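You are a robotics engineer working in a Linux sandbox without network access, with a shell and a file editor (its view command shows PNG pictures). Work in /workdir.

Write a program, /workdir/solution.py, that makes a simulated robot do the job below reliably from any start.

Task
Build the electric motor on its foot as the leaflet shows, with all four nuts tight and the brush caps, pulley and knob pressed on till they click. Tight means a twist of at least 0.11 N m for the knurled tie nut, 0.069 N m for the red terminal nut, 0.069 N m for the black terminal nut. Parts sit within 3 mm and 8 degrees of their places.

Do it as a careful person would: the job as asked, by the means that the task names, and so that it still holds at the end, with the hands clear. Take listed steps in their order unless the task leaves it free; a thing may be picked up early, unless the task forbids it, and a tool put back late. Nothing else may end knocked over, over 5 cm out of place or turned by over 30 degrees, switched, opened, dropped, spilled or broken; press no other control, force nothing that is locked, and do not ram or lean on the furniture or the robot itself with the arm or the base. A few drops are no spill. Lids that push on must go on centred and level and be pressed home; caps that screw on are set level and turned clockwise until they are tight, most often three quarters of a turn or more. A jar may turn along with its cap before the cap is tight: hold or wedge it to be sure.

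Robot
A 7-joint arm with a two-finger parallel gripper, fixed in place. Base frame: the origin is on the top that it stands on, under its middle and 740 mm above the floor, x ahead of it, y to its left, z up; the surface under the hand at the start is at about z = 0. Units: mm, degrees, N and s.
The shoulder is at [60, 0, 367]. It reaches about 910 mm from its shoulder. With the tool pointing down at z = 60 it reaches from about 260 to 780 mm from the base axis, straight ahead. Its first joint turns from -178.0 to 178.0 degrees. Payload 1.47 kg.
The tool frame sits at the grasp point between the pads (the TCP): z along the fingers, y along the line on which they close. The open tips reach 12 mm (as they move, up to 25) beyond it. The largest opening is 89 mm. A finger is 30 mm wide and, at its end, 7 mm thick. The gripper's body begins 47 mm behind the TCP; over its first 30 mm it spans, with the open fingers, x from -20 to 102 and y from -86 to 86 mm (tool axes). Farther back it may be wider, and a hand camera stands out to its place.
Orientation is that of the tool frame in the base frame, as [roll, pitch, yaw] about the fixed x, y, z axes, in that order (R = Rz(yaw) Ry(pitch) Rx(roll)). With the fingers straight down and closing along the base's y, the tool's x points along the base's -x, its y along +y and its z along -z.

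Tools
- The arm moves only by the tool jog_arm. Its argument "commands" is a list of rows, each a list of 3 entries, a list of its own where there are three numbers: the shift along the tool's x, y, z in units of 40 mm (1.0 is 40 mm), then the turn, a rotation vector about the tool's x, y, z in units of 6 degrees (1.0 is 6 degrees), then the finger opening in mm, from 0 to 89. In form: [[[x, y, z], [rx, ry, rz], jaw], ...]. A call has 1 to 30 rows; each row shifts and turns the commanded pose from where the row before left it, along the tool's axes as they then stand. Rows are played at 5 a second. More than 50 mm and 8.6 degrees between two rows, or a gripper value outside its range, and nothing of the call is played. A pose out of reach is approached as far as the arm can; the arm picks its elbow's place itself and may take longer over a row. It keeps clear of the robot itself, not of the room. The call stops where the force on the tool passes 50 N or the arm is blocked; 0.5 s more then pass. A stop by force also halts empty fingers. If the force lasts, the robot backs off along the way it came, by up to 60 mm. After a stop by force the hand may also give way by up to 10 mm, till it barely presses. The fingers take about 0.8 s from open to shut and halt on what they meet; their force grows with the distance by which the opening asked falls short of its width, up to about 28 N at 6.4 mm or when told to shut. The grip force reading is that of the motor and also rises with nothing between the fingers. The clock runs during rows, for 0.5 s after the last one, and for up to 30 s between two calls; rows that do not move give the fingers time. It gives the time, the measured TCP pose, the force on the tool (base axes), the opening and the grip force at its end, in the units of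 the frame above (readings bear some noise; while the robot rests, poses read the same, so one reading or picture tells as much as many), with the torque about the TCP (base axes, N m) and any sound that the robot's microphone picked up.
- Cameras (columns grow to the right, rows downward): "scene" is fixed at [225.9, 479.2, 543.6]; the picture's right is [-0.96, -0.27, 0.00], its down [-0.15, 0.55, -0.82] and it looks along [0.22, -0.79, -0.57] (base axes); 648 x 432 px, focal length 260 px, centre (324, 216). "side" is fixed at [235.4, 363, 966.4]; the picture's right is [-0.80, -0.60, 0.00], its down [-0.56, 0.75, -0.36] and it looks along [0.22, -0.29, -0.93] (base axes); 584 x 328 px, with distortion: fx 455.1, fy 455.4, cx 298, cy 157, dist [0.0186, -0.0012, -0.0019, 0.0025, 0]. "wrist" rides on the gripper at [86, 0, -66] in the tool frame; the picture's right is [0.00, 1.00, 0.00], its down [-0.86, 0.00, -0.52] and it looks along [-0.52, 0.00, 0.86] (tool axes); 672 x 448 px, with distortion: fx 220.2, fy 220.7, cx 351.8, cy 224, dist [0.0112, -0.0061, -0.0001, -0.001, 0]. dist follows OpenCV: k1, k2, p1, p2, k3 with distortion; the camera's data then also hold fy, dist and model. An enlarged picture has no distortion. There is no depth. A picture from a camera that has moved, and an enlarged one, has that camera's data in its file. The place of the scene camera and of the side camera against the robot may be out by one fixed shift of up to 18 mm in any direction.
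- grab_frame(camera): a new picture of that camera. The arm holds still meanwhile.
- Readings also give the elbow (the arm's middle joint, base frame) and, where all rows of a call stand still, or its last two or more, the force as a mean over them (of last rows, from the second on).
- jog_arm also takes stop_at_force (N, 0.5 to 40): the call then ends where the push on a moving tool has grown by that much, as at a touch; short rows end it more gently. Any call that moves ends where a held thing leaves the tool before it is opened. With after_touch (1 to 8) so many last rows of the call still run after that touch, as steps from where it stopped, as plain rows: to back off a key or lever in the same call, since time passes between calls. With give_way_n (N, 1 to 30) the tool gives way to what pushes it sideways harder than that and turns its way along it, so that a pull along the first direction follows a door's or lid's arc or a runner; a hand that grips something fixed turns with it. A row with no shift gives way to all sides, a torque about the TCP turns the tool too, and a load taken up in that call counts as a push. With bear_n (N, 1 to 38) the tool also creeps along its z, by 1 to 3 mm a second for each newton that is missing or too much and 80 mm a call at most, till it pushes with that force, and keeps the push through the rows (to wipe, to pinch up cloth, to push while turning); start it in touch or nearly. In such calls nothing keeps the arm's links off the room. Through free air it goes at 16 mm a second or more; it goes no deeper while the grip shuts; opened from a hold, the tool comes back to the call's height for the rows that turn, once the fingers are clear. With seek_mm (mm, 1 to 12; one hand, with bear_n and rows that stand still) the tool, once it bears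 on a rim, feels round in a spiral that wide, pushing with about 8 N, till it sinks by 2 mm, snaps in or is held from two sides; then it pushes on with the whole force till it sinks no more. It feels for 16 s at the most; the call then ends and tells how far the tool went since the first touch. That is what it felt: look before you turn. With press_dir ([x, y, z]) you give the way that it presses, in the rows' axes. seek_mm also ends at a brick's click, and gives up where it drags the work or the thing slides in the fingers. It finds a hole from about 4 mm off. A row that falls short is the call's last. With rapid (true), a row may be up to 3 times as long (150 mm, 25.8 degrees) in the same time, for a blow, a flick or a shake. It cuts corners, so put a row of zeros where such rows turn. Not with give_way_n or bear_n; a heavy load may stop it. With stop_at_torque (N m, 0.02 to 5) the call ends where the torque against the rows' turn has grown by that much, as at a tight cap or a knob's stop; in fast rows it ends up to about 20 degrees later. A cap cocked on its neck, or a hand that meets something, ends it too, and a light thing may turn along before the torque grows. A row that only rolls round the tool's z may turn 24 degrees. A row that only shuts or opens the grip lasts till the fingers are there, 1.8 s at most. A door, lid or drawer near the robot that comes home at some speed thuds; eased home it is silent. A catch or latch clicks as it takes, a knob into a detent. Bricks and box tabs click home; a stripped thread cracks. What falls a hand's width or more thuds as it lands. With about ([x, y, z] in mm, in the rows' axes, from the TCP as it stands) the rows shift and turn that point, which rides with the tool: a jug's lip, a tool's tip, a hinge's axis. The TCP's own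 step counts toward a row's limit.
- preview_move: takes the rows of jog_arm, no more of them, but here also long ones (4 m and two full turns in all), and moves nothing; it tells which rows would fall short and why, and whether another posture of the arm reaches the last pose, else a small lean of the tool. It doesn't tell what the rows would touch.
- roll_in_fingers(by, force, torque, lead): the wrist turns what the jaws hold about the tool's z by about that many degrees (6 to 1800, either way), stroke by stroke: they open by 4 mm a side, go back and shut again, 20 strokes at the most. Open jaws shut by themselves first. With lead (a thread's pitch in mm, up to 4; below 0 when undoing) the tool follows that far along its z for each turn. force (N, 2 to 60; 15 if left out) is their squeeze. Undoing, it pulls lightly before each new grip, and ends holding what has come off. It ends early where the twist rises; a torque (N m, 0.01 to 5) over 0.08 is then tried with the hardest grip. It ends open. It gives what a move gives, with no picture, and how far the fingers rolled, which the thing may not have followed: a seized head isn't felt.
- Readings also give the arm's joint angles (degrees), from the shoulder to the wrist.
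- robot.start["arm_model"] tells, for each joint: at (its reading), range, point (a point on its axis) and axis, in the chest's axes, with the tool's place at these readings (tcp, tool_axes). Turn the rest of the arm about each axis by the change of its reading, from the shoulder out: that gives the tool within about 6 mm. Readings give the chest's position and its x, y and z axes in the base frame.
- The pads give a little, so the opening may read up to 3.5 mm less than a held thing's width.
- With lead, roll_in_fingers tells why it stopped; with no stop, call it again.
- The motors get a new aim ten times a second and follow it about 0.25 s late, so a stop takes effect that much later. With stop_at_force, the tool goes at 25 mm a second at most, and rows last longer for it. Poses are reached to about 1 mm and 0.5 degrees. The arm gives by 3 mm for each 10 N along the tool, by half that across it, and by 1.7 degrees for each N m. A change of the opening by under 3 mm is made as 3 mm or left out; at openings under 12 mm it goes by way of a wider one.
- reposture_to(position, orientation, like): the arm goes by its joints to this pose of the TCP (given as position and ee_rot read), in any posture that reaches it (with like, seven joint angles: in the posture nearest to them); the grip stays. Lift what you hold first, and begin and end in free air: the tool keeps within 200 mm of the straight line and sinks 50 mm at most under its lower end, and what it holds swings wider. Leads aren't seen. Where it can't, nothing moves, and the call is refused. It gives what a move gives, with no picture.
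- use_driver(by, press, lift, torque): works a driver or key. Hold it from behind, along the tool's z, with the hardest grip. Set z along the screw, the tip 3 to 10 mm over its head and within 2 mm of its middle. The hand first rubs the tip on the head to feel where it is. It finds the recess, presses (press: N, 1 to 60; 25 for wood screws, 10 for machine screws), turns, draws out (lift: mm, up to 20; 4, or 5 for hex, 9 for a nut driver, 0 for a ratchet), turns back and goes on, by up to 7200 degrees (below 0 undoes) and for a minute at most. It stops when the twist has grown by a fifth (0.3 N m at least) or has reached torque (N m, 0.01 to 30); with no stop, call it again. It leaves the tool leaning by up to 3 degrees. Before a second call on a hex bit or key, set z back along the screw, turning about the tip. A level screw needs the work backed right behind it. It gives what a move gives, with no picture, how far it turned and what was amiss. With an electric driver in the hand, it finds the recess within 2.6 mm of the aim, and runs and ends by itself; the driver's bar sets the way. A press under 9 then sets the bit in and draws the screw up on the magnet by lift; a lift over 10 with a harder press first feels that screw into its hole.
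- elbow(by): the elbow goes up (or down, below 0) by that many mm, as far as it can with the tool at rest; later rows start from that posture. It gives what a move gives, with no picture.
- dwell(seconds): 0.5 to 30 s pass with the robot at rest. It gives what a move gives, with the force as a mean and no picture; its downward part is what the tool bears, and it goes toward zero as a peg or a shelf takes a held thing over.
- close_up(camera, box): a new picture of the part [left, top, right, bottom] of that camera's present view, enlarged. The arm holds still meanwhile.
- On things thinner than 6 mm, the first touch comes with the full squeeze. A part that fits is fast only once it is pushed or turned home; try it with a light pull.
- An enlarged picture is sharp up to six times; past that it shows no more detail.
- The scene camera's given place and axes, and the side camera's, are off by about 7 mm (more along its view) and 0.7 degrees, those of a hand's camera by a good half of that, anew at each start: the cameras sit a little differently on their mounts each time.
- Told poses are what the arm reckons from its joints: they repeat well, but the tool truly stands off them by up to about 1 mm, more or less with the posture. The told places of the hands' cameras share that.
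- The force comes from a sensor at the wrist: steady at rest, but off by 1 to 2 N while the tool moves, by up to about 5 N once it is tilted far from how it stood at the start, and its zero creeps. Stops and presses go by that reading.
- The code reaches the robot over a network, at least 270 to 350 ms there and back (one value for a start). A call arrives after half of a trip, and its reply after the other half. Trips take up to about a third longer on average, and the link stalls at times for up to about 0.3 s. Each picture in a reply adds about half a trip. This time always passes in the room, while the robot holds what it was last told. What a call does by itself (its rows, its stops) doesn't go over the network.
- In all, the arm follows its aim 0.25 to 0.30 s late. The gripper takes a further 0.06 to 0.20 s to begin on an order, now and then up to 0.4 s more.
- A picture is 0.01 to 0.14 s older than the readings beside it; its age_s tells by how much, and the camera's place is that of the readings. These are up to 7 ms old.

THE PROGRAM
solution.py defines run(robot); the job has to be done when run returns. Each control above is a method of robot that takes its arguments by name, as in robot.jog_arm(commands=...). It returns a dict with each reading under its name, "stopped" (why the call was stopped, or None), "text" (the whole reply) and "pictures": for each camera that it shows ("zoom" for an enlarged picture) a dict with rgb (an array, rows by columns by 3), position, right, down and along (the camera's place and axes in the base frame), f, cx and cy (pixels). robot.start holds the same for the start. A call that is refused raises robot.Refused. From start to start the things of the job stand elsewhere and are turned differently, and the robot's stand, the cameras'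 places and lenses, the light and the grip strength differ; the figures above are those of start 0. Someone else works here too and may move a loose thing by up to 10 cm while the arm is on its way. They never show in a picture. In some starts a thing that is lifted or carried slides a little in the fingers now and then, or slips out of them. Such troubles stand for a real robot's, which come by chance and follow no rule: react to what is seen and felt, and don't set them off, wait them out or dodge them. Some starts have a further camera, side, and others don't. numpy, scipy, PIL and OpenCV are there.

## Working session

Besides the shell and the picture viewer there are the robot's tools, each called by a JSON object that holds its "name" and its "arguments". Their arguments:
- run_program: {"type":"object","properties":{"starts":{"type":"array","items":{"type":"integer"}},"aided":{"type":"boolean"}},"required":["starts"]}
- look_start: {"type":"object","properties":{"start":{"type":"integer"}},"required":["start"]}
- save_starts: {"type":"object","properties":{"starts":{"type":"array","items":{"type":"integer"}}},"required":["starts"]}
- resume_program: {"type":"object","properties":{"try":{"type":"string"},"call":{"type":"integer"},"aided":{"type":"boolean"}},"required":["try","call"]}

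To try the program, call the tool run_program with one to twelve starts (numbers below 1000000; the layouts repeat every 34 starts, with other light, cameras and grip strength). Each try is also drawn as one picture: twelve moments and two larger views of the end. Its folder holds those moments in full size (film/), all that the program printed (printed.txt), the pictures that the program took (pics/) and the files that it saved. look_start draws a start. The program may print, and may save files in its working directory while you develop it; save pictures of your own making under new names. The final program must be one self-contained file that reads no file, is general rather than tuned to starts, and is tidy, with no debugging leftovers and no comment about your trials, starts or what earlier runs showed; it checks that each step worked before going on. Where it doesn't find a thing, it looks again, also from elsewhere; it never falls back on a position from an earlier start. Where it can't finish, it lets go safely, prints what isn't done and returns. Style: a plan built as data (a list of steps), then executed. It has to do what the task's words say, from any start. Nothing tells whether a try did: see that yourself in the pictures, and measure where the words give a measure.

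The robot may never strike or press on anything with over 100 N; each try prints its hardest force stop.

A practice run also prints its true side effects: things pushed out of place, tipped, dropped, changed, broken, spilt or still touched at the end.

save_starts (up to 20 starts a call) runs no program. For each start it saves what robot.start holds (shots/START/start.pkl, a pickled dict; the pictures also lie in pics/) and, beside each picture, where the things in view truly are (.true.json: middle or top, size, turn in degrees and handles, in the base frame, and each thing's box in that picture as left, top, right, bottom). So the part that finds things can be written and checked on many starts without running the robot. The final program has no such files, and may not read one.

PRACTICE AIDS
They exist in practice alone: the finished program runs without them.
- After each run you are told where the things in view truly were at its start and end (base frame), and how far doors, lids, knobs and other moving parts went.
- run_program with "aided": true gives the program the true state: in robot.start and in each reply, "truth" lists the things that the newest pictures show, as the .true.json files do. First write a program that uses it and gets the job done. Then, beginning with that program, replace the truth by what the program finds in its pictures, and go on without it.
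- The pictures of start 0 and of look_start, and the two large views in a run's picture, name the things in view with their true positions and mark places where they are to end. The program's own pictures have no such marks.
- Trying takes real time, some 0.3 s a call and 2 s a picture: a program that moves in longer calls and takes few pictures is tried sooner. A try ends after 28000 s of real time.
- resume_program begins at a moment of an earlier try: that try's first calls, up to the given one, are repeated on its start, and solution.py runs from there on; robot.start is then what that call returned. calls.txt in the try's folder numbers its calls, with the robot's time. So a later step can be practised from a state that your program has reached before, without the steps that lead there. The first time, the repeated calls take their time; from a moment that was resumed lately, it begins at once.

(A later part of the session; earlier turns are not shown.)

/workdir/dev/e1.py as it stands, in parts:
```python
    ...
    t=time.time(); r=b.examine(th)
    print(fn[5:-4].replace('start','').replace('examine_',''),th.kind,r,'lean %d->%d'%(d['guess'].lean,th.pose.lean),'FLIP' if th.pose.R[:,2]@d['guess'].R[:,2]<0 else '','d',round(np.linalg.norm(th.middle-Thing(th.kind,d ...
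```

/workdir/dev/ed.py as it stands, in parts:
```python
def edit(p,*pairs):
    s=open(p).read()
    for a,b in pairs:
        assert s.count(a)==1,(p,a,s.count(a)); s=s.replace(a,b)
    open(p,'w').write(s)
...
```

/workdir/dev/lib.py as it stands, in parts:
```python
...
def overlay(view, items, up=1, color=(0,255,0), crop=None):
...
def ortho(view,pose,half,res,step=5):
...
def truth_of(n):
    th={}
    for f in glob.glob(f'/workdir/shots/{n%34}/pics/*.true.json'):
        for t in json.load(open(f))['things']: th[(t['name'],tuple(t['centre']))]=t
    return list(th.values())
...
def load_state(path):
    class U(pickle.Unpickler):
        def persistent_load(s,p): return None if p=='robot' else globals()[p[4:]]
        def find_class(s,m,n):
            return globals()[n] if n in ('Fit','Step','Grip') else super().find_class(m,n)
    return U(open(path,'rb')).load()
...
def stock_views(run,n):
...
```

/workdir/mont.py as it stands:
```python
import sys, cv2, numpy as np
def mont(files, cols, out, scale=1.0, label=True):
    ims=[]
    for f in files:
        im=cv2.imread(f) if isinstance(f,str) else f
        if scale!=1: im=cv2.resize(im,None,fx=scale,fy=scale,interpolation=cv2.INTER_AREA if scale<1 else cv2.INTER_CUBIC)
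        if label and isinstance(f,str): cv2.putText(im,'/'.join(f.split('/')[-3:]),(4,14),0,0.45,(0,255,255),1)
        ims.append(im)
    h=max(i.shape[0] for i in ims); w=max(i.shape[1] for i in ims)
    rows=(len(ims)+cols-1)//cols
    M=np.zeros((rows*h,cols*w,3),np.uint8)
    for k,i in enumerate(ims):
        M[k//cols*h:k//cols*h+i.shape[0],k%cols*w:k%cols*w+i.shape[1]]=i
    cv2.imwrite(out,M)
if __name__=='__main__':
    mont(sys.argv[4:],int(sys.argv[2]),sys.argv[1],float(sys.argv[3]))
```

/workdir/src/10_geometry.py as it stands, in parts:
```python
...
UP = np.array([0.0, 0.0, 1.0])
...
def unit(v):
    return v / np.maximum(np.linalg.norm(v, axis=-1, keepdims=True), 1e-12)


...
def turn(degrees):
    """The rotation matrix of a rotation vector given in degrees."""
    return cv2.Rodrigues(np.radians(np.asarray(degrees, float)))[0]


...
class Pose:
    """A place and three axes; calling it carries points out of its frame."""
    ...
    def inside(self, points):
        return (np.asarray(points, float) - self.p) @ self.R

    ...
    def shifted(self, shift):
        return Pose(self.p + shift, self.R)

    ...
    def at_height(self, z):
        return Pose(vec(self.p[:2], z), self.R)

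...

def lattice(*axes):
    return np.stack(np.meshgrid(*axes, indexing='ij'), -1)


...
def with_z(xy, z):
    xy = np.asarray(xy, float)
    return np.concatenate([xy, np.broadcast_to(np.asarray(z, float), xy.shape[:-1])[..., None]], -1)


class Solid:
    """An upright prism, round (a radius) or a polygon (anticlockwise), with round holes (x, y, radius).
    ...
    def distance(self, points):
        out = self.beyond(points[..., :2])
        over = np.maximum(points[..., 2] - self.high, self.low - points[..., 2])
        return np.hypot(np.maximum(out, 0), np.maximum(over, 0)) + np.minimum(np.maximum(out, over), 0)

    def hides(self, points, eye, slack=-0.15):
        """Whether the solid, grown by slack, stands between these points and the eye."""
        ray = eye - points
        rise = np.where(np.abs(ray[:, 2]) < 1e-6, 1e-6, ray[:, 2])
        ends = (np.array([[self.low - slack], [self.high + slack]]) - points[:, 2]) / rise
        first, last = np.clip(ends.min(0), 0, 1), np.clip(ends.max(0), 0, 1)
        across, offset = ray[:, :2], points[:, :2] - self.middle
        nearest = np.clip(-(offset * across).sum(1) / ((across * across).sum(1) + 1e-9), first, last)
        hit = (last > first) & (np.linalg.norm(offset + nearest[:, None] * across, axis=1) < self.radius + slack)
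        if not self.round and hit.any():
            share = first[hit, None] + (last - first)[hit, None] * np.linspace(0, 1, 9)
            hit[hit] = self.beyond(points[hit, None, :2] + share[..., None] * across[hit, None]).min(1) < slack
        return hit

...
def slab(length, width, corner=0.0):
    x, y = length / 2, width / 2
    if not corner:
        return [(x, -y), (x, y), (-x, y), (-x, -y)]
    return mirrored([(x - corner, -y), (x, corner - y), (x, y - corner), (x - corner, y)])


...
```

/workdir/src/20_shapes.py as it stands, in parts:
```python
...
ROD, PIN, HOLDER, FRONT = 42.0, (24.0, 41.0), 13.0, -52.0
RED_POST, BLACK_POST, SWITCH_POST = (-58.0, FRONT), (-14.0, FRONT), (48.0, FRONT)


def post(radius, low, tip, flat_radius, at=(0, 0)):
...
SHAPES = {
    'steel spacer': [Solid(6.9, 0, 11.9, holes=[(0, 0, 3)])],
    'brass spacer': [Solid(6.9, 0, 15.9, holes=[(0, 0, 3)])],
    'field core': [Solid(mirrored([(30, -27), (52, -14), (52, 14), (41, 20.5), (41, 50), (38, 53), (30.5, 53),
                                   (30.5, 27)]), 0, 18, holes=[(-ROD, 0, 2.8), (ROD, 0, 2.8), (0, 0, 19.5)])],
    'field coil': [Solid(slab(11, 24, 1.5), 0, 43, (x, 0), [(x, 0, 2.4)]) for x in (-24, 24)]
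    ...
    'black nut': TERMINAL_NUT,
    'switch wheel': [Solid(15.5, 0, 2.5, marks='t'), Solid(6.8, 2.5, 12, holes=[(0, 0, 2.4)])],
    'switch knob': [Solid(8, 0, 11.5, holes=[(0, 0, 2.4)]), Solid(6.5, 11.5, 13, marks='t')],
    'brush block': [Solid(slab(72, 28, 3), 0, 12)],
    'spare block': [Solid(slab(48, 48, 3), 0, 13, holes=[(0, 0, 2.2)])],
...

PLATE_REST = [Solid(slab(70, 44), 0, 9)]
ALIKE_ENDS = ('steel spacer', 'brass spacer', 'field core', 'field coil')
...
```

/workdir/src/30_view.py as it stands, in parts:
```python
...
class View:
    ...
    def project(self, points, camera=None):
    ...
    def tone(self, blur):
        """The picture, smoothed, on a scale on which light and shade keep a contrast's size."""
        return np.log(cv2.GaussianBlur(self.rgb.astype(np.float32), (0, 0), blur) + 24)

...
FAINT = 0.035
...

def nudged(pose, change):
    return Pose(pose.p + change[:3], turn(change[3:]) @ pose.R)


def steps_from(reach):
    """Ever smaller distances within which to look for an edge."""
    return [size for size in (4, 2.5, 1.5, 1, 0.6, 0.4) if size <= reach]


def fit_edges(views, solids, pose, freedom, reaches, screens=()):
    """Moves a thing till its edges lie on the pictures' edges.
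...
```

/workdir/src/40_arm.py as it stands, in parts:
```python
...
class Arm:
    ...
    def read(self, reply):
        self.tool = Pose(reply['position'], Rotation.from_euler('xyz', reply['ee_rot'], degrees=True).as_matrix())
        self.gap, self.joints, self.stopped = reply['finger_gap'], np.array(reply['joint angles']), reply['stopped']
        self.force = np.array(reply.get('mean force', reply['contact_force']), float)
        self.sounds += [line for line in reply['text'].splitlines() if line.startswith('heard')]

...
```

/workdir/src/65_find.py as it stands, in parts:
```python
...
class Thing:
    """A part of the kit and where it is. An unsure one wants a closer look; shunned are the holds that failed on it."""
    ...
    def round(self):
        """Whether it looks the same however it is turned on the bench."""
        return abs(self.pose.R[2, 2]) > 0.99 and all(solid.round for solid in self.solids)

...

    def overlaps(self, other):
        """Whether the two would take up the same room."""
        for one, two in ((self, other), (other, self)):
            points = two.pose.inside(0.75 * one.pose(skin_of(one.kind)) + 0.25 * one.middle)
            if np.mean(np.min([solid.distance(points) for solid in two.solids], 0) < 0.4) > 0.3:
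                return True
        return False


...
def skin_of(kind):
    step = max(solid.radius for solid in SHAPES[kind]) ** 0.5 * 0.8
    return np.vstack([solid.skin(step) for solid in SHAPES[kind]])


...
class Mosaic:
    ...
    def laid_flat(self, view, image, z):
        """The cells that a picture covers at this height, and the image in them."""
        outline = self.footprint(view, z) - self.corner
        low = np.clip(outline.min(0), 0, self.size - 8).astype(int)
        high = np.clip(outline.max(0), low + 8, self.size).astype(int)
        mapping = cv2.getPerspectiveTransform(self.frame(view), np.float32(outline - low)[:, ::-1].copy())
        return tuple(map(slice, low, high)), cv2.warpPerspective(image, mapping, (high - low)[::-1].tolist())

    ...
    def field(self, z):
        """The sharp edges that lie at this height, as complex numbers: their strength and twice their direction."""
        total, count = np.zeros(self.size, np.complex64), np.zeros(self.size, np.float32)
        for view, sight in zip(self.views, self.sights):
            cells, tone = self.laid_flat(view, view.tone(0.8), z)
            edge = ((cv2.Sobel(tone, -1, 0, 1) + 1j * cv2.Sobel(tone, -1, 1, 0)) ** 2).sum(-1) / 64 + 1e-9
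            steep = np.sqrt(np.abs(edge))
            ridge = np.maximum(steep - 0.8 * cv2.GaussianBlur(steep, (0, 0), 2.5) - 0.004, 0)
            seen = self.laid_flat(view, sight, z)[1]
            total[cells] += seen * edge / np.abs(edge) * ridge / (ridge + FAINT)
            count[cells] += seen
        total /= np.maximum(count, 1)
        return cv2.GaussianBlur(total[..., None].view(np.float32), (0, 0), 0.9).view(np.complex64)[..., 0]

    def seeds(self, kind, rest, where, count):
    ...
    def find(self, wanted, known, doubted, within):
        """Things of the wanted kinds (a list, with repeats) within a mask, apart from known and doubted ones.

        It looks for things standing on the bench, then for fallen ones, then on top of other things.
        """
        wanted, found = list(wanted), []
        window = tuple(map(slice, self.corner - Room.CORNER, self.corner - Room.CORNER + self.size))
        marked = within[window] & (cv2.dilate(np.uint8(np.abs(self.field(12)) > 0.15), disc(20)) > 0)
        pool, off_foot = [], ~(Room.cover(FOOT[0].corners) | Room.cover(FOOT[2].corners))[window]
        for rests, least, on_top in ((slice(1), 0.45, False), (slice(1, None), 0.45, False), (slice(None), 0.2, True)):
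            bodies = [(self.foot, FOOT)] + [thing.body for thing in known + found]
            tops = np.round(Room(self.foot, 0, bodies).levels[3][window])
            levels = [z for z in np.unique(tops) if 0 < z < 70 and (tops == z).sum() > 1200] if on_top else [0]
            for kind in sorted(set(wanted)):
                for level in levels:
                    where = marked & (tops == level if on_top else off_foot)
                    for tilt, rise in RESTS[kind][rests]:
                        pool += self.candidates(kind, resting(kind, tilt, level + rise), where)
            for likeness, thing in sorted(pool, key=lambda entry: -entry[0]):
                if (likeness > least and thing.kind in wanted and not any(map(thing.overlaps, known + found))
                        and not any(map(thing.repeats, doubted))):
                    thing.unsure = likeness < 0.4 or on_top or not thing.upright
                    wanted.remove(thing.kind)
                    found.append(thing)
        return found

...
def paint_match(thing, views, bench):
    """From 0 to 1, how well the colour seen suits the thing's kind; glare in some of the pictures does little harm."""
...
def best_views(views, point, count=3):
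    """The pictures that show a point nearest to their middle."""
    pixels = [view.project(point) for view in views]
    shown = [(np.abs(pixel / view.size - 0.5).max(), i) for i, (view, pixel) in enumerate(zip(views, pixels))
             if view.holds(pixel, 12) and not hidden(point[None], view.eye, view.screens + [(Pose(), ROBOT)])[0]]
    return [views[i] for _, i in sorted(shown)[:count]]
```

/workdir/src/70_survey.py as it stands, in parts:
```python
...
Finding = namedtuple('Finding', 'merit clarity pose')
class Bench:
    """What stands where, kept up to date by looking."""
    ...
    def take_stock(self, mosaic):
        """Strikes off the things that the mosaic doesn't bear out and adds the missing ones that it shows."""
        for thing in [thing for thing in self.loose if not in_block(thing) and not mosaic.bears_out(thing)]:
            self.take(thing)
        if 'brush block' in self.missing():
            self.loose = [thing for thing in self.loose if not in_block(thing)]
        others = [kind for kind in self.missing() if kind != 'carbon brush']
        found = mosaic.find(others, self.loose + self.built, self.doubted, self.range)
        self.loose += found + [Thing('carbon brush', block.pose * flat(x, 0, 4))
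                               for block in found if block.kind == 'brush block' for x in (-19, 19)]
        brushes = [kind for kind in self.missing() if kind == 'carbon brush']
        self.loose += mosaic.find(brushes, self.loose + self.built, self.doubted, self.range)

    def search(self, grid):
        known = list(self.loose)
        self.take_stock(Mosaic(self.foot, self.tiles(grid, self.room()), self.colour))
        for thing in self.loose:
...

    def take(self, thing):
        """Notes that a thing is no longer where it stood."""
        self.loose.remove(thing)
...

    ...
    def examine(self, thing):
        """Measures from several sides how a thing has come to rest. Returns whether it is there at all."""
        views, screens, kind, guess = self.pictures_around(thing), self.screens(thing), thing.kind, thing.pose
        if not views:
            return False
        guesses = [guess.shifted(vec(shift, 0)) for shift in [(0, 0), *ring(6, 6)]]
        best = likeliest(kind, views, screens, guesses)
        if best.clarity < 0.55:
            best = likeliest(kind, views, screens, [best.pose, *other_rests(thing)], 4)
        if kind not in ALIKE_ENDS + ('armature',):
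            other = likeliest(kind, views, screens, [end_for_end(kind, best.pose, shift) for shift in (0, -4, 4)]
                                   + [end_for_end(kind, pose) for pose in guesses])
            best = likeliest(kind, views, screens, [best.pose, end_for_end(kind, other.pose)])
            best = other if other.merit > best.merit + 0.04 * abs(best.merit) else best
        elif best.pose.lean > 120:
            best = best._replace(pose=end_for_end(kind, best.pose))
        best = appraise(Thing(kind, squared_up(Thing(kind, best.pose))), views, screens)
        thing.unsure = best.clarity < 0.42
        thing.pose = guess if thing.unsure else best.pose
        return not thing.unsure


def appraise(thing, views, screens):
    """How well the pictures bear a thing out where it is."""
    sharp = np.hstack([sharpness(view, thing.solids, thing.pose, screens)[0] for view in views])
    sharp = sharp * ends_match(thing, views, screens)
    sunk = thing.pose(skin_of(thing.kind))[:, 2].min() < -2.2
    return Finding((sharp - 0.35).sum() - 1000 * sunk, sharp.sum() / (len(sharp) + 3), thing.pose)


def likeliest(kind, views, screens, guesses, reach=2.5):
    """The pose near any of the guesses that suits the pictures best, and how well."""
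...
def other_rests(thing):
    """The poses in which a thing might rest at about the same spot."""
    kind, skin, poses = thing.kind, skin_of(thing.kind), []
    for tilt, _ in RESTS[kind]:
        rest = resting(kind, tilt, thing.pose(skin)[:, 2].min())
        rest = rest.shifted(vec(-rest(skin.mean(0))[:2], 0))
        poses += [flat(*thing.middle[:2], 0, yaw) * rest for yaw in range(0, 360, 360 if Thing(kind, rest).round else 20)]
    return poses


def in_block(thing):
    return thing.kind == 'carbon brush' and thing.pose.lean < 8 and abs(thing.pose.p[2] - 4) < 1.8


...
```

```bash
cd /workdir; cat > dev/t1.py <<'E'
exec(open('/workdir/dev/lib.py').read())
ims=[]
for run,n in (('040_start138',14),('040_start150',12)):
    f=load_state(f'runs/{run}/state_12.pkl')['f']; b=f.bench
    g=[t for t in b.taken if t.kind=='brush plate'][0]
    best=None
    for n in range(2,40):
        if not os.path.exists(f'runs/{run}/stock_{n}.pkl'): break
        d=load_state(f'runs/{run}/stock_{n}.pkl')
        if len(d['views'])>8 and any(t.kind=='brush plate' for t in d['built']): best=n; break
    d,V=stock_views(run,best)
    for v in best_views(V,g.pose.p,2): ims.append(ortho(v,g.pose.at_height(9),(55,35),.2,10))
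cv2.imwrite('v/a.png',np.vstack([np.hstack(ims[:2]),np.hstack(ims[2:])]))
print([t for t in truth_of(4) if 'rest' in t['name']][:1])
E
python3 dev/t1.py
```

```text
[]
```

View /workdir/v/a.png

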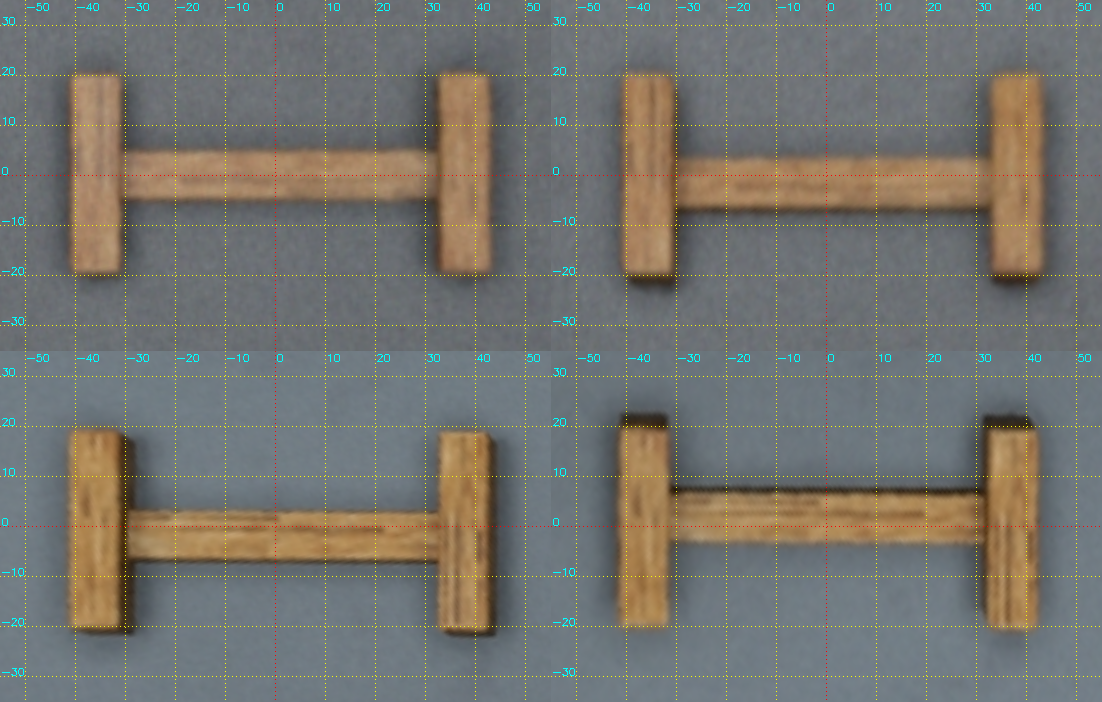

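```bash
cd /workdir; cat dev/ed.py; cat > /tmp/e.py <<'E'
exec(open('/workdir/dev/ed.py').read())
edit('src/10_geometry.py',('''    def hides(self, points, eye, slack=-0.15):''','''    def depth(self, points):
        """How deep these points lie in its material."""
        bores = [np.linalg.norm(points[..., :2] - (x, y), axis=-1) - radius for x, y, radius in self.holes]
        return np.min([-self.distance(points), *bores], 0)

    def hides(self, points, eye, slack=-0.15):'''),
('''def lattice(*axes):''','''def directions(count):
    """Unit vectors spread evenly over all directions."""
    z, angle = 1 - (2 * np.arange(count) + 1) / count, np.arange(count) * np.pi * (3 - np.sqrt(5))
    return with_z(np.sqrt(1 - z * z)[:, None] * np.stack([np.cos(angle), np.sin(angle)], 1), z)


def lattice(*axes):'''))
edit('src/20_shapes.py',("PLATE_REST = [Solid(slab(70, 44), 0, 9)]","PLATE_REST = [Solid(slab(64, 10), 0, 4)] + [Solid(slab(10, 40), 0, 9, (x, 0)) for x in (-37, 37)]"),
("[Solid(15.5, 0, 2.5, marks='t'), Solid(6.8, 2.5, 12, holes=[(0, 0, 2.4)])]","[Solid(15.5, 0, 0.5, holes=[(0, 0, 2.4)], marks='bh'), Solid(15.5, 0.5, 2.5, marks='t'),\n                     Solid(6.8, 2.5, 12, holes=[(0, 0, 2.4)])]"),
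("'brush block': [Solid(slab(72, 28, 3), 0, 12)],","'brush block': [Solid(slab(72, 28, 3), 0, 12, holes=[(x, 0, 3.4) for x in BRUSH_HOLES], marks='tb')],"),
("RED_POST, BLACK_POST, SWITCH_POST = (-58.0, FRONT), (-14.0, FRONT), (48.0, FRONT)\n","RED_POST, BLACK_POST, SWITCH_POST = (-58.0, FRONT), (-14.0, FRONT), (48.0, FRONT)\nBRUSH_HOLES = (-19, 19)\n"))
edit('src/70_survey.py',("for x in (-19, 19)]","for x in BRUSH_HOLES]"),
('''    sunk = thing.pose(skin_of(thing.kind))[:, 2].min() < -2.2
    return Finding((sharp - 0.35).sum() - 1000 * sunk, sharp.sum() / (len(sharp) + 3), thing.pose)
''','''    if thing.clashes(screens):
        return Finding(-1000, 0, thing.pose)
    return Finding((sharp - 0.35).sum(), sharp.sum() / (len(sharp) + 3), thing.pose)
'''))
edit('src/65_find.py',('''    def overlaps(self, other):''','''    def clashes(self, bodies):
        """Whether it would reach into the bench or into one of these (pose, solids) pairs."""
        skin = self.pose(skin_of(self.kind))
        depths = [solid.depth(pose.inside(skin)) for pose, solids in bodies for solid in solids]
        return skin[:, 2].min() < -2.2 or np.mean(np.max(depths, 0, initial=0) > 2.2) > 0.03

    def overlaps(self, other):'''),
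('''            edge = ((cv2.Sobel(tone, -1, 0, 1) + 1j * cv2.Sobel(tone, -1, 1, 0)) ** 2).sum(-1) / 64 + 1e-9
            steep = np.sqrt(np.abs(edge))
            ridge = np.maximum(steep - 0.8 * cv2.GaussianBlur(steep, (0, 0), 2.5) - 0.004, 0)
            seen = self.laid_flat(view, sight, z)[1]
            total[cells] += seen * edge / np.abs(edge) * ridge / (ridge + FAINT)
            count[cells] += seen
        total /= np.maximum(count, 1)
        return cv2.GaussianBlur(total[..., None].view(np.float32), (0, 0), 0.9).view(np.complex64)[..., 0]
''','''            seen = self.laid_flat(view, sight, z)[1]
            total[cells] += seen * edge_field(tone)
            count[cells] += seen
        return smoothed(total / np.maximum(count, 1), 0.9)
'''),
('''"""The sharp edges that lie at this height, as complex numbers: their strength and twice their direction."""''','''"""The field of the edges that lie at this height."""'''),
("(tops == z).sum() > 1200]","(tops == z).sum() > 250]"))
edit('src/30_view.py',('''def nudged(pose, change):''','''def edge_field(tone):
    """An image's sharp edges as complex numbers: their strength and twice their normal's direction."""
    edge = ((cv2.Sobel(tone, -1, 0, 1) + 1j * cv2.Sobel(tone, -1, 1, 0)) ** 2).sum(-1) / 64 + 1e-9
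    steep = np.sqrt(np.abs(edge))
    ridge = np.maximum(steep - 0.8 * cv2.GaussianBlur(steep, (0, 0), 2.5) - 0.004, 0)
    return np.complex64(edge / np.abs(edge) * ridge / (ridge + FAINT))


def smoothed(field, blur):
    return cv2.GaussianBlur(field[..., None].view(np.float32), (0, 0), blur).view(np.complex64)[..., 0]


def nudged(pose, change):'''))
edit('src/70_survey.py',('''def in_block(thing):''','''def tumbles(thing, views, screens, count=16):
    """Poses near a round thing's own, tilted any way, in which its outline is seen best."""
    middle, size = skin_of(thing.kind).mean(0), max(solid.radius for solid in thing.solids)
    shifts = lattice(*[np.linspace(-1, 1, 15)] * 3).reshape(-1, 3)
    shifts = shifts[np.linalg.norm(shifts, axis=1) <= 1] * (8 + 0.7 * size)
    scales = [view.scale(thing.middle) for view in views]
    fields = [smoothed(edge_field(cv2.resize(view.tone(0.3 * scale), None, fx=1 / scale, fy=1 / scale)), 1.2)
              for view, scale in zip(views, scales)]
    found = []
    for axis in directions(int(120 + 20 * size)):
        axes = turn(np.degrees(np.arccos(axis[2])) * unit(np.cross(UP, axis)))
        pose, score = Pose(thing.middle - axes @ middle, axes), np.zeros(len(shifts))
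        for view, scale, field in zip(views, scales, fields):
            points, normals = view.edges(thing.solids, pose, 1 + size / 5)
            cells = np.int32((view.project(pose(points) + shifts[:, None]) + 0.5) / scale)
            edges = field.take(cells @ [1, field.shape[1]], mode='clip')
            score += (edges @ np.complex64(normals @ [1j, 1]).conj() ** 2).real
        found.append((score.max(), Thing(thing.kind, pose.shifted(shifts[score.argmax()]))))
    things = (other for _, other in sorted(found, key=lambda entry: -entry[0]))
    return [other.pose for other in islice(things, count)]


def in_block(thing):'''))
E
python3 /tmp/e.py; cat > dev/t2.py <<'E'
exec(open('/workdir/dev/lib.py').read())
import time
rows=[]
for fn in sys.argv[1:]:
    d=load_state(fn); th=Thing(d['thing'].kind,d['guess']); V=d['views']; sc=[s for s in d['screens'] if np.linalg.norm(s[0].p-d['guess'].p)>1]
    t=time.time(); G=tumbles(th,V,sc); t1=time.time()-t
    R=[appraise(Thing(th.kind,fit_edges(V,th.solids,g,[3,3,3,8,8,8],steps_from(4),sc).pose),V,sc) for g in G]
    b=likeliest(th.kind,V,sc,G,4)
    print(fn,th.kind,'%.0fs %.0fs'%(t1,time.time()-t),[int(r.merit) for r in R],'best',int(b.merit),round(b.clarity,2),d['foot'].inside(b.pose.p),round(b.pose.lean))
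    r=[overlay(v,[(b.pose,th.solids)],1,crop=(th.middle,200)) for v in V]; r+=[np.zeros_like(r[0])]*(3-len(r)); rows.append(np.hstack(r))
cv2.imwrite('v/a.png',cv2.resize(np.vstack(rows),None,fx=.7,fy=.7,interpolation=cv2.INTER_AREA))
E
python3 dev/t2.py runs/040_start144/examine_{093,096}.pkl runs/040_start163/examine_{057,072}.pkl
```

```text
def edit(p,*pairs):
    s=open(p).read()
    for a,b in pairs:
        assert s.count(a)==1,(p,a,s.count(a)); s=s.replace(a,b)
    open(p,'w').write(s)
def between(p,a,b,new):
    s=open(p).read(); i=s.index(a); j=s.index(b,i) if b else len(s); open(p,'w').write(s[:i]+new+s[j:])
runs/040_start144/examine_093.pkl armature 7s 12s [297, 305, 188, 327, 17, -1000, -1000, 21, 210, -1000, -33, -1000, 52, -26, -1000, 37] best 330 0.63 [-22.91   9.02  53.91] 94
runs/040_start144/examine_096.pkl armature 6s 11s [339, 339, 327, 316, 203, 210, 134, -1000, 118, -30, -16, 88, -60, -43, 44, -27] best 339 0.64 [-23.12   9.14  54.36] 94
runs/040_start163/examine_057.pkl armature 6s 10s [343, 333, 54, -1000, 56, 343, -1000, 342, 342, -1000, -1000, -1000, 45, -6, 32, -1000] best 343 0.67 [-13.81  -2.36  31.96] 42
runs/040_start163/examine_072.pkl armature 8s 11s [341, 340, 341, 340, 82, 82, 342, 41, 51, 59, 10, 118, -54, -8, 35, 35] best 342 0.67 [-13.8   -2.37  31.94] 41
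```

View /workdir/v/a.png

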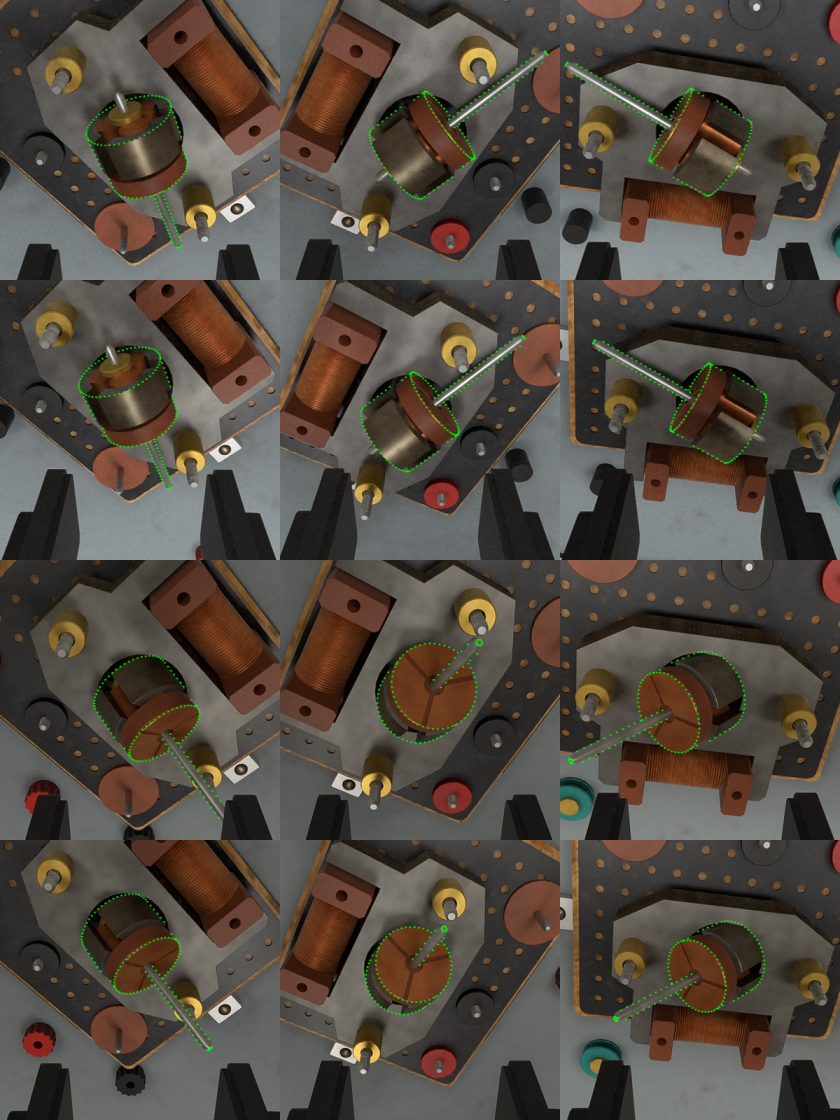

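```bash
cd /workdir; diff -rq src src_bak4
```

```text
Files src/10_geometry.py and src_bak4/10_geometry.py differ
Files src/20_shapes.py and src_bak4/20_shapes.py differ
Files src/30_view.py and src_bak4/30_view.py differ
Files src/65_find.py and src_bak4/65_find.py differ
Files src/70_survey.py and src_bak4/70_survey.py differ
```

```bash
cd /workdir; cat > dev/t3.py <<'E'
exec(open('/workdir/dev/lib.py').read())
import re
rows=[]
for f in sorted(glob.glob('runs/03[1-49]_*/trace.txt')+glob.glob('runs/040_*/trace.txt')):
    for l in open(f):
        m=re.search(r'EXAMINE (.*) (True|False) o(\d+) views (\d) clarity (\S+).* lean (\S+) was.*paint (\S+)',l)
        if not m: continue
        fn=f[:-9]+'examine_%s.pkl'%m.group(3)
        if not os.path.exists(fn): continue
        rows.append((fn,m.group(1),m.group(2)=='True',float(m.group(5)),float(m.group(6)),float(m.group(7))))
pickle.dump(rows,open('dev/examines.pkl','wb')); print(len(rows),sum(r[2] for r in rows))
for fn,k,ok,cl,lean,paint in rows:
    if not ok: continue
    try: d=load_state(fn)
    except Exception as e: print(fn,'unreadable',e); continue
    th=Thing(k,d['thing'].pose); sc=[(p,SHAPES['brush block'] if len(s)==1 and s[0].high==12 and not s[0].round else PLATE_REST if len(s)==1 and s[0].high==9 else s) for p,s in d['screens'] if np.linalg.norm(p.p-d['guess'].p)>1]
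    c=th.clashes(sc)
    if c or paint<.4 or cl<.5: print(fn[5:],k,'CLASH' if c else '','cl',cl,'paint',paint,'lean',round(lean),d['foot'].inside(th.pose.p).round())
E
time python3 dev/t3.py
```

```text
511 260
031_start68/examine_050.pkl carbon brush  cl 0.76 paint 0.0 lean 0 [-0. 13. 57.]
031_start69/examine_048.pkl tie nut  cl 0.78 paint 0.25 lean 0 [ 90. -40.   0.]
031_start73/examine_072.pkl brush cap  cl 0.77 paint 0.0 lean 0 [ -0. -13.  68.]
031_start74/examine_066.pkl brush cap  cl 0.79 paint 0.0 lean 0 [  0. -13.  67.]
032_start76/examine_040.pkl tie nut  cl 0.75 paint 0.35 lean 0 [-42.   0.  67.]
032_start78/examine_065.pkl carbon brush  cl 0.69 paint 0.34 lean 90 [-48.  26.  17.]
032_start78/examine_078.pkl carbon brush  cl 0.73 paint 0.0 lean 3 [-1. 13. 56.]
032_start80/examine_070.pkl carbon brush  cl 0.76 paint 0.0 lean 0 [ 0. 12. 56.]
032_start80/examine_077.pkl carbon brush  cl 0.72 paint 0.0 lean 0 [ -0. -13.  56.]
032_start81/examine_006.pkl steel spacer  cl 0.83 paint 0.28 lean 0 [-42.  -0.  14.]
032_start81/examine_050.pkl carbon brush  cl 0.47 paint 0.0 lean 165 [-48.   9.  65.]
032_start81/examine_059.pkl carbon brush  cl 0.42 paint 0.58 lean 90 [-72. -65.  16.]
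032_start81/examine_065.pkl carbon brush CLASH cl 0.55 paint 0.0 lean 90 [76. 35.  5.]
032_start81/examine_080.pkl carbon brush  cl 0.45 paint 0.55 lean 90 [  5. -65.  14.]
032_start81/examine_086.pkl carbon brush CLASH cl 0.27 paint 0.0 lean 90 [76. 37.  3.]
032_start81/examine_098.pkl carbon brush CLASH cl 0.55 paint 0.47 lean 90 [-59. -71.   6.]
032_start81/examine_101.pkl carbon brush CLASH cl 0.61 paint 0.0 lean 90 [-35. -71.   6.]
032_start82/examine_054.pkl carbon brush  cl 0.71 paint 0.0 lean 0 [  1. -13.  56.]
033_start85/examine_083.pkl switch wheel  cl 0.57 paint 0.38 lean 0 [ 289. -132.    0.]
033_start87/examine_011.pkl steel spacer  cl 0.79 paint 0.36 lean 0 [-42.  -0.  14.]
033_start88/examine_009.pkl steel spacer  cl 0.34 paint 0.69 lean 90 [-86.  11.   7.]
033_start89/examine_058.pkl brush cap  cl 0.74 paint 0.0 lean 0 [-0. 12. 67.]
034_start122/examine_065.pkl carbon brush  cl 0.7 paint 0.12 lean 0 [-0. 12. 56.]
034_start122/examine_072.pkl carbon brush  cl 0.65 paint 0.15 lean 3 [ -1. -13.  56.]
034_start122/examine_083.pkl brush cap  cl 0.68 paint 0.03 lean 0 [-0. 12. 67.]
034_start122/examine_092.pkl brush cap  cl 0.78 paint 0.0 lean 0 [  0. -13.  67.]
034_start91/examine_063.pkl brush cap  cl 0.79 paint 0.0 lean 0 [ -0. -13.  67.]
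034_start94/examine_058.pkl carbon brush  cl 0.6 paint 0.07 lean 0 [  0. -13.  56.]
034_start94/examine_071.pkl brush cap  cl 0.77 paint 0.0 lean 0 [  0. -13.  68.]
034_start95/examine_050.pkl tie nut  cl 0.76 paint 0.33 lean 0 [42.  0. 68.]
034_start95/examine_071.pkl brush cap  cl 0.78 paint 0.0 lean 0 [  1. -14.  67.]
039_start156/examine_117.pkl carbon brush  cl 0.75 paint 0.12 lean 0 [  0. -14.  56.]
039_start156/examine_129.pkl brush cap  cl 0.78 paint 0.0 lean 0 [  0. -14.  67.]
039_start98/examine_067.pkl brush cap  cl 0.78 paint 0.0 lean 0 [ -0. -13.  67.]
039_start99/examine_042.pkl tie nut  cl 0.77 paint 0.39 lean 0 [-102.  -37.    0.]
040_start138/examine_045.pkl steel spacer CLASH cl 0.44 paint 0.07 lean 90 [-233.  -15.   10.]
040_start138/examine_220.pkl switch wheel  cl 0.45 paint 0.76 lean 180 [131. -72.  12.]
040_start138/examine_224.pkl switch wheel  cl 0.44 paint 0.74 lean 173 [131. -72.  13.]
040_start138/examine_266.pkl switch wheel  cl 0.43 paint 0.74 lean 180 [   9. -135.   12.]
040_start138/examine_270.pkl switch wheel  cl 0.43 paint 0.75 lean 168 [   9. -137.   13.]
040_start138/examine_295.pkl switch wheel  cl 0.44 paint 0.7 lean 180 [   5. -140.   12.]
040_start138/examine_299.pkl switch wheel  cl 0.43 paint 0.73 lean 177 [   7. -143.   12.]
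040_start138/examine_314.pkl switch wheel  cl 0.43 paint 0.75 lean 180 [   3. -140.   12.]
040_start138/examine_318.pkl switch wheel  cl 0.42 paint 0.73 lean 173 [   3. -140.   13.]
040_start138/examine_322.pkl switch wheel  cl 0.43 paint 0.77 lean 177 [   3. -139.   12.]
040_start141/examine_068.pkl steel spacer  cl 0.68 paint 0.38 lean 90 [-27. -30.  21.]
040_start141/examine_074.pkl steel spacer  cl 0.49 paint 0.88 lean 90 [ 65. 117.   7.]
040_start141/examine_143.pkl carbon brush  cl 0.45 paint 0.04 lean 79 [-1. 27. 60.]
040_start141/examine_146.pkl carbon brush  cl 0.69 paint 0.24 lean 90 [-10.  26.  47.]
040_start141/examine_149.pkl carbon brush  cl 0.72 paint 0.24 lean 90 [-10.  26.  47.]
040_start141/examine_152.pkl carbon brush  cl 0.72 paint 0.2 lean 90 [-10.  27.  47.]
040_start141/examine_155.pkl carbon brush  cl 0.69 paint 0.27 lean 90 [-10.  27.  47.]
040_start141/examine_158.pkl carbon brush  cl 0.71 paint 0.18 lean 90 [-10.  26.  47.]
040_start141/examine_161.pkl carbon brush  cl 0.72 paint 0.15 lean 90 [-10.  27.  47.]
040_start141/examine_164.pkl carbon brush  cl 0.71 paint 0.2 lean 90 [-10.  26.  47.]
040_start141/examine_167.pkl carbon brush  cl 0.71 paint 0.17 lean 90 [-10.  27.  47.]
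040_start141/examine_170.pkl carbon brush  cl 0.7 paint 0.2 lean 90 [-10.  26.  47.]
040_start141/examine_173.pkl carbon brush  cl 0.72 paint 0.29 lean 90 [-10.  26.  47.]
040_start144/examine_033.pkl brass spacer  cl 0.84 paint 0.29 lean 0 [-55. -22.  14.]
040_start144/examine_093.pkl armature CLASH cl 0.57 paint 0.66 lean 94 [32.  1. 30.]
040_start144/examine_129.pkl armature CLASH cl 0.44 paint 0.61 lean 78 [23. 76. 15.]
040_start144/examine_138.pkl armature CLASH cl 0.9 paint 0.06 lean 73 [ 2. 59. 14.]
040_start144/examine_150.pkl armature CLASH cl 0.42 paint 0.65 lean 85 [25. 72. 17.]
040_start147/examine_018.pkl steel spacer  cl 0.44 paint 0.92 lean 90 [-340.  154.    7.]
040_start150/examine_008.pkl steel spacer  cl 0.86 paint 0.29 lean 0 [-42.  21.  14.]
040_start150/examine_046.pkl steel spacer  cl 0.64 paint 0.37 lean 90 [-27.  40.  21.]
040_start150/examine_195.pkl tie nut  cl 0.78 paint 0.28 lean 0 [67. 41. 14.]
040_start150/examine_271.pkl red nut  cl 0.46 paint 0.09 lean 77 [ -5. -59.  20.]
040_start150/examine_280.pkl red nut  cl 0.46 paint 0.07 lean 77 [ -5. -59.  20.]
040_start150/examine_289.pkl red nut CLASH cl 0.43 paint 0.48 lean 90 [-17. -56.  25.]
040_start150/examine_292.pkl red nut CLASH cl 0.67 paint 0.02 lean 90 [-10. -58.   7.]
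040_start153/examine_031.pkl brass spacer  cl 0.84 paint 0.36 lean 0 [-62.  42.  14.]
040_start153/examine_043.pkl brass spacer  cl 0.43 paint 0.2 lean 77 [ 1.  6. 48.]
040_start160/examine_070.pkl carbon brush  cl 0.59 paint 0.37 lean 83 [ 60. -18.  15.]
040_start160/examine_076.pkl carbon brush  cl 0.58 paint 0.39 lean 82 [ 60. -18.  15.]
040_start160/examine_085.pkl carbon brush  cl 0.58 paint 0.39 lean 82 [ 60. -18.  15.]
040_start163/examine_081.pkl armature CLASH cl 0.79 paint 0.14 lean 74 [11. 60. 18.]
040_start163/examine_123.pkl armature CLASH cl 0.43 paint 0.7 lean 77 [21. 80. 28.]
040_start163/examine_144.pkl armature CLASH cl 0.86 paint 0.13 lean 74 [10. 60. 16.]
040_start163/examine_165.pkl armature CLASH cl 0.52 paint 0.45 lean 85 [48. 39. 20.]
real	0m2.227s
user	0m1.624s
sys	0m0.463s
```

```bash
cd /workdir; cat > /tmp/e.py <<'E'
exec(open('/workdir/dev/ed.py').read())
edit('src/70_survey.py',("            best = likeliest(kind, views, screens, [best.pose, *other_rests(thing)], 4)","            others = tumbles(thing, views) if thing.grip.closing is None else other_rests(thing)\n            best = likeliest(kind, views, screens, [best.pose, *others], 4)"),
("def tumbles(thing, views, screens, count=16):","def tumbles(thing, views, count=16):"),
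('''    things = (other for _, other in sorted(found, key=lambda entry: -entry[0]))
    return [other.pose for other in islice(things, count)]
''','''    return [pose for _, pose in sorted(found, key=lambda entry: -entry[0])[:count]]
'''),
("found.append((score.max(), Thing(thing.kind, pose.shifted(shifts[score.argmax()]))))","found.append((score.max(), pose.shifted(shifts[score.argmax()])))"),
("for yaw in range(0, 360, 360 if Thing(kind, rest).round else 20)]","for yaw in range(0, 360, 20)]"))
E
python3 /tmp/e.py; cat > dev/e2.py <<'E'
exec(open('/workdir/dev/lib.py').read())
import time
cv2.setNumThreads(1)
rows=pickle.load(open('dev/examines.pkl','rb')); part=int(sys.argv[1])
R=np.random.default_rng(0)
sel=[r for r in rows if r[2] and r[3]<.6]+[r for r in rows if not r[2] and R.random()<.3]
out={}
for fn,k,ok,cl,lean,paint in sel[part::2]:
    d=load_state(fn); b=Bench.__new__(Bench); th=Thing(k,d['guess']); b.pictures_around=lambda t:d['views']
    sc=[(p,SHAPES['brush block'] if len(s)==1 and s[0].high==12 and not s[0].round else PLATE_REST if len(s)==1 and s[0].high==9 else s) for p,s in d['screens'] if np.linalg.norm(p.p-d['guess'].p)>1]; b.screens=lambda t:sc
    t=time.time(); r=b.examine(th); a=appraise(th,d['views'],sc); out[fn]=(k,r,th.pose.p,th.pose.R)
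    print(fn[5:-4].replace('start','').replace('examine_',''),k,ok,'->',r,'cl %.2f->%.2f'%(cl,a.clarity),'merit',int(a.merit),'lean %d->%d'%(lean,th.pose.lean),'d %.0f'%np.linalg.norm(th.middle-Thing(k,d['thing'].pose).middle),'paint %.2f'%paint_match(th,d['views'],d['colour']),d['foot'].inside(th.middle).round(),'%.0fs'%(time.time()-t),flush=True)
    pickle.dump(out,open('dev/e2_%d.pkl'%part,'wb'))
E
export OMP_NUM_THREADS=1 OPENBLAS_NUM_THREADS=1; (python3 dev/e2.py 0 > /tmp/e2_0.txt 2>&1 &); (python3 dev/e2.py 1 > /tmp/e2_1.txt 2>&1 &); sleep 45; cat /tmp/e2_?.txt
```

```text
031_68/087 switch knob True -> True cl 0.58->0.58 merit 391 lean 0->0 d 0 paint 0.69 [-108. -197.    8.] 1s
032_81/059 carbon brush True -> False cl 0.42->0.00 merit -749 lean 90->90 d 2 paint 0.00 [-58. -65.  17.] 9s
032_81/080 carbon brush True -> False cl 0.45->0.02 merit -824 lean 90->90 d 7 paint 0.02 [ -4. -71.  16.] 10s
032_81/098 carbon brush True -> False cl 0.55->0.00 merit -652 lean 90->90 d 7 paint 0.00 [-48. -77.   3.] 11s
033_88/009 steel spacer True -> False cl 0.34->0.25 merit -278 lean 90->90 d 1 paint 0.77 [-86.   6.   7.] 8s
032_81/050 carbon brush True -> False cl 0.47->0.00 merit -572 lean 165->0 d 11 paint 0.00 [-50.  17.  57.] 8s
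032_81/065 carbon brush True -> False cl 0.55->0.03 merit -625 lean 90->90 d 5 paint 0.02 [80. 21.  3.] 12s
032_81/086 carbon brush True -> False cl 0.27->0.06 merit -575 lean 90->90 d 5 paint 0.05 [80. 21.  3.] 11s
033_85/083 switch wheel True -> True cl 0.57->0.56 merit 250 lean 0->0 d 0 paint 0.37 [ 289. -132.    2.] 2s
033_88/018 steel spacer True -> True cl 0.54->0.53 merit 604 lean 90->90 d 0 paint 0.93 [-174.  155.    7.] 5s
034_91/084 switch wheel True -> True cl 0.58->0.57 merit 267 lean 0->0 d 0 paint 0.52 [ 149. -106.    2.] 2s
039_130/023 brass spacer True -> True cl 0.58->0.58 merit 420 lean 0->0 d 0 paint 0.61 [43.  0. 52.] 1s
```

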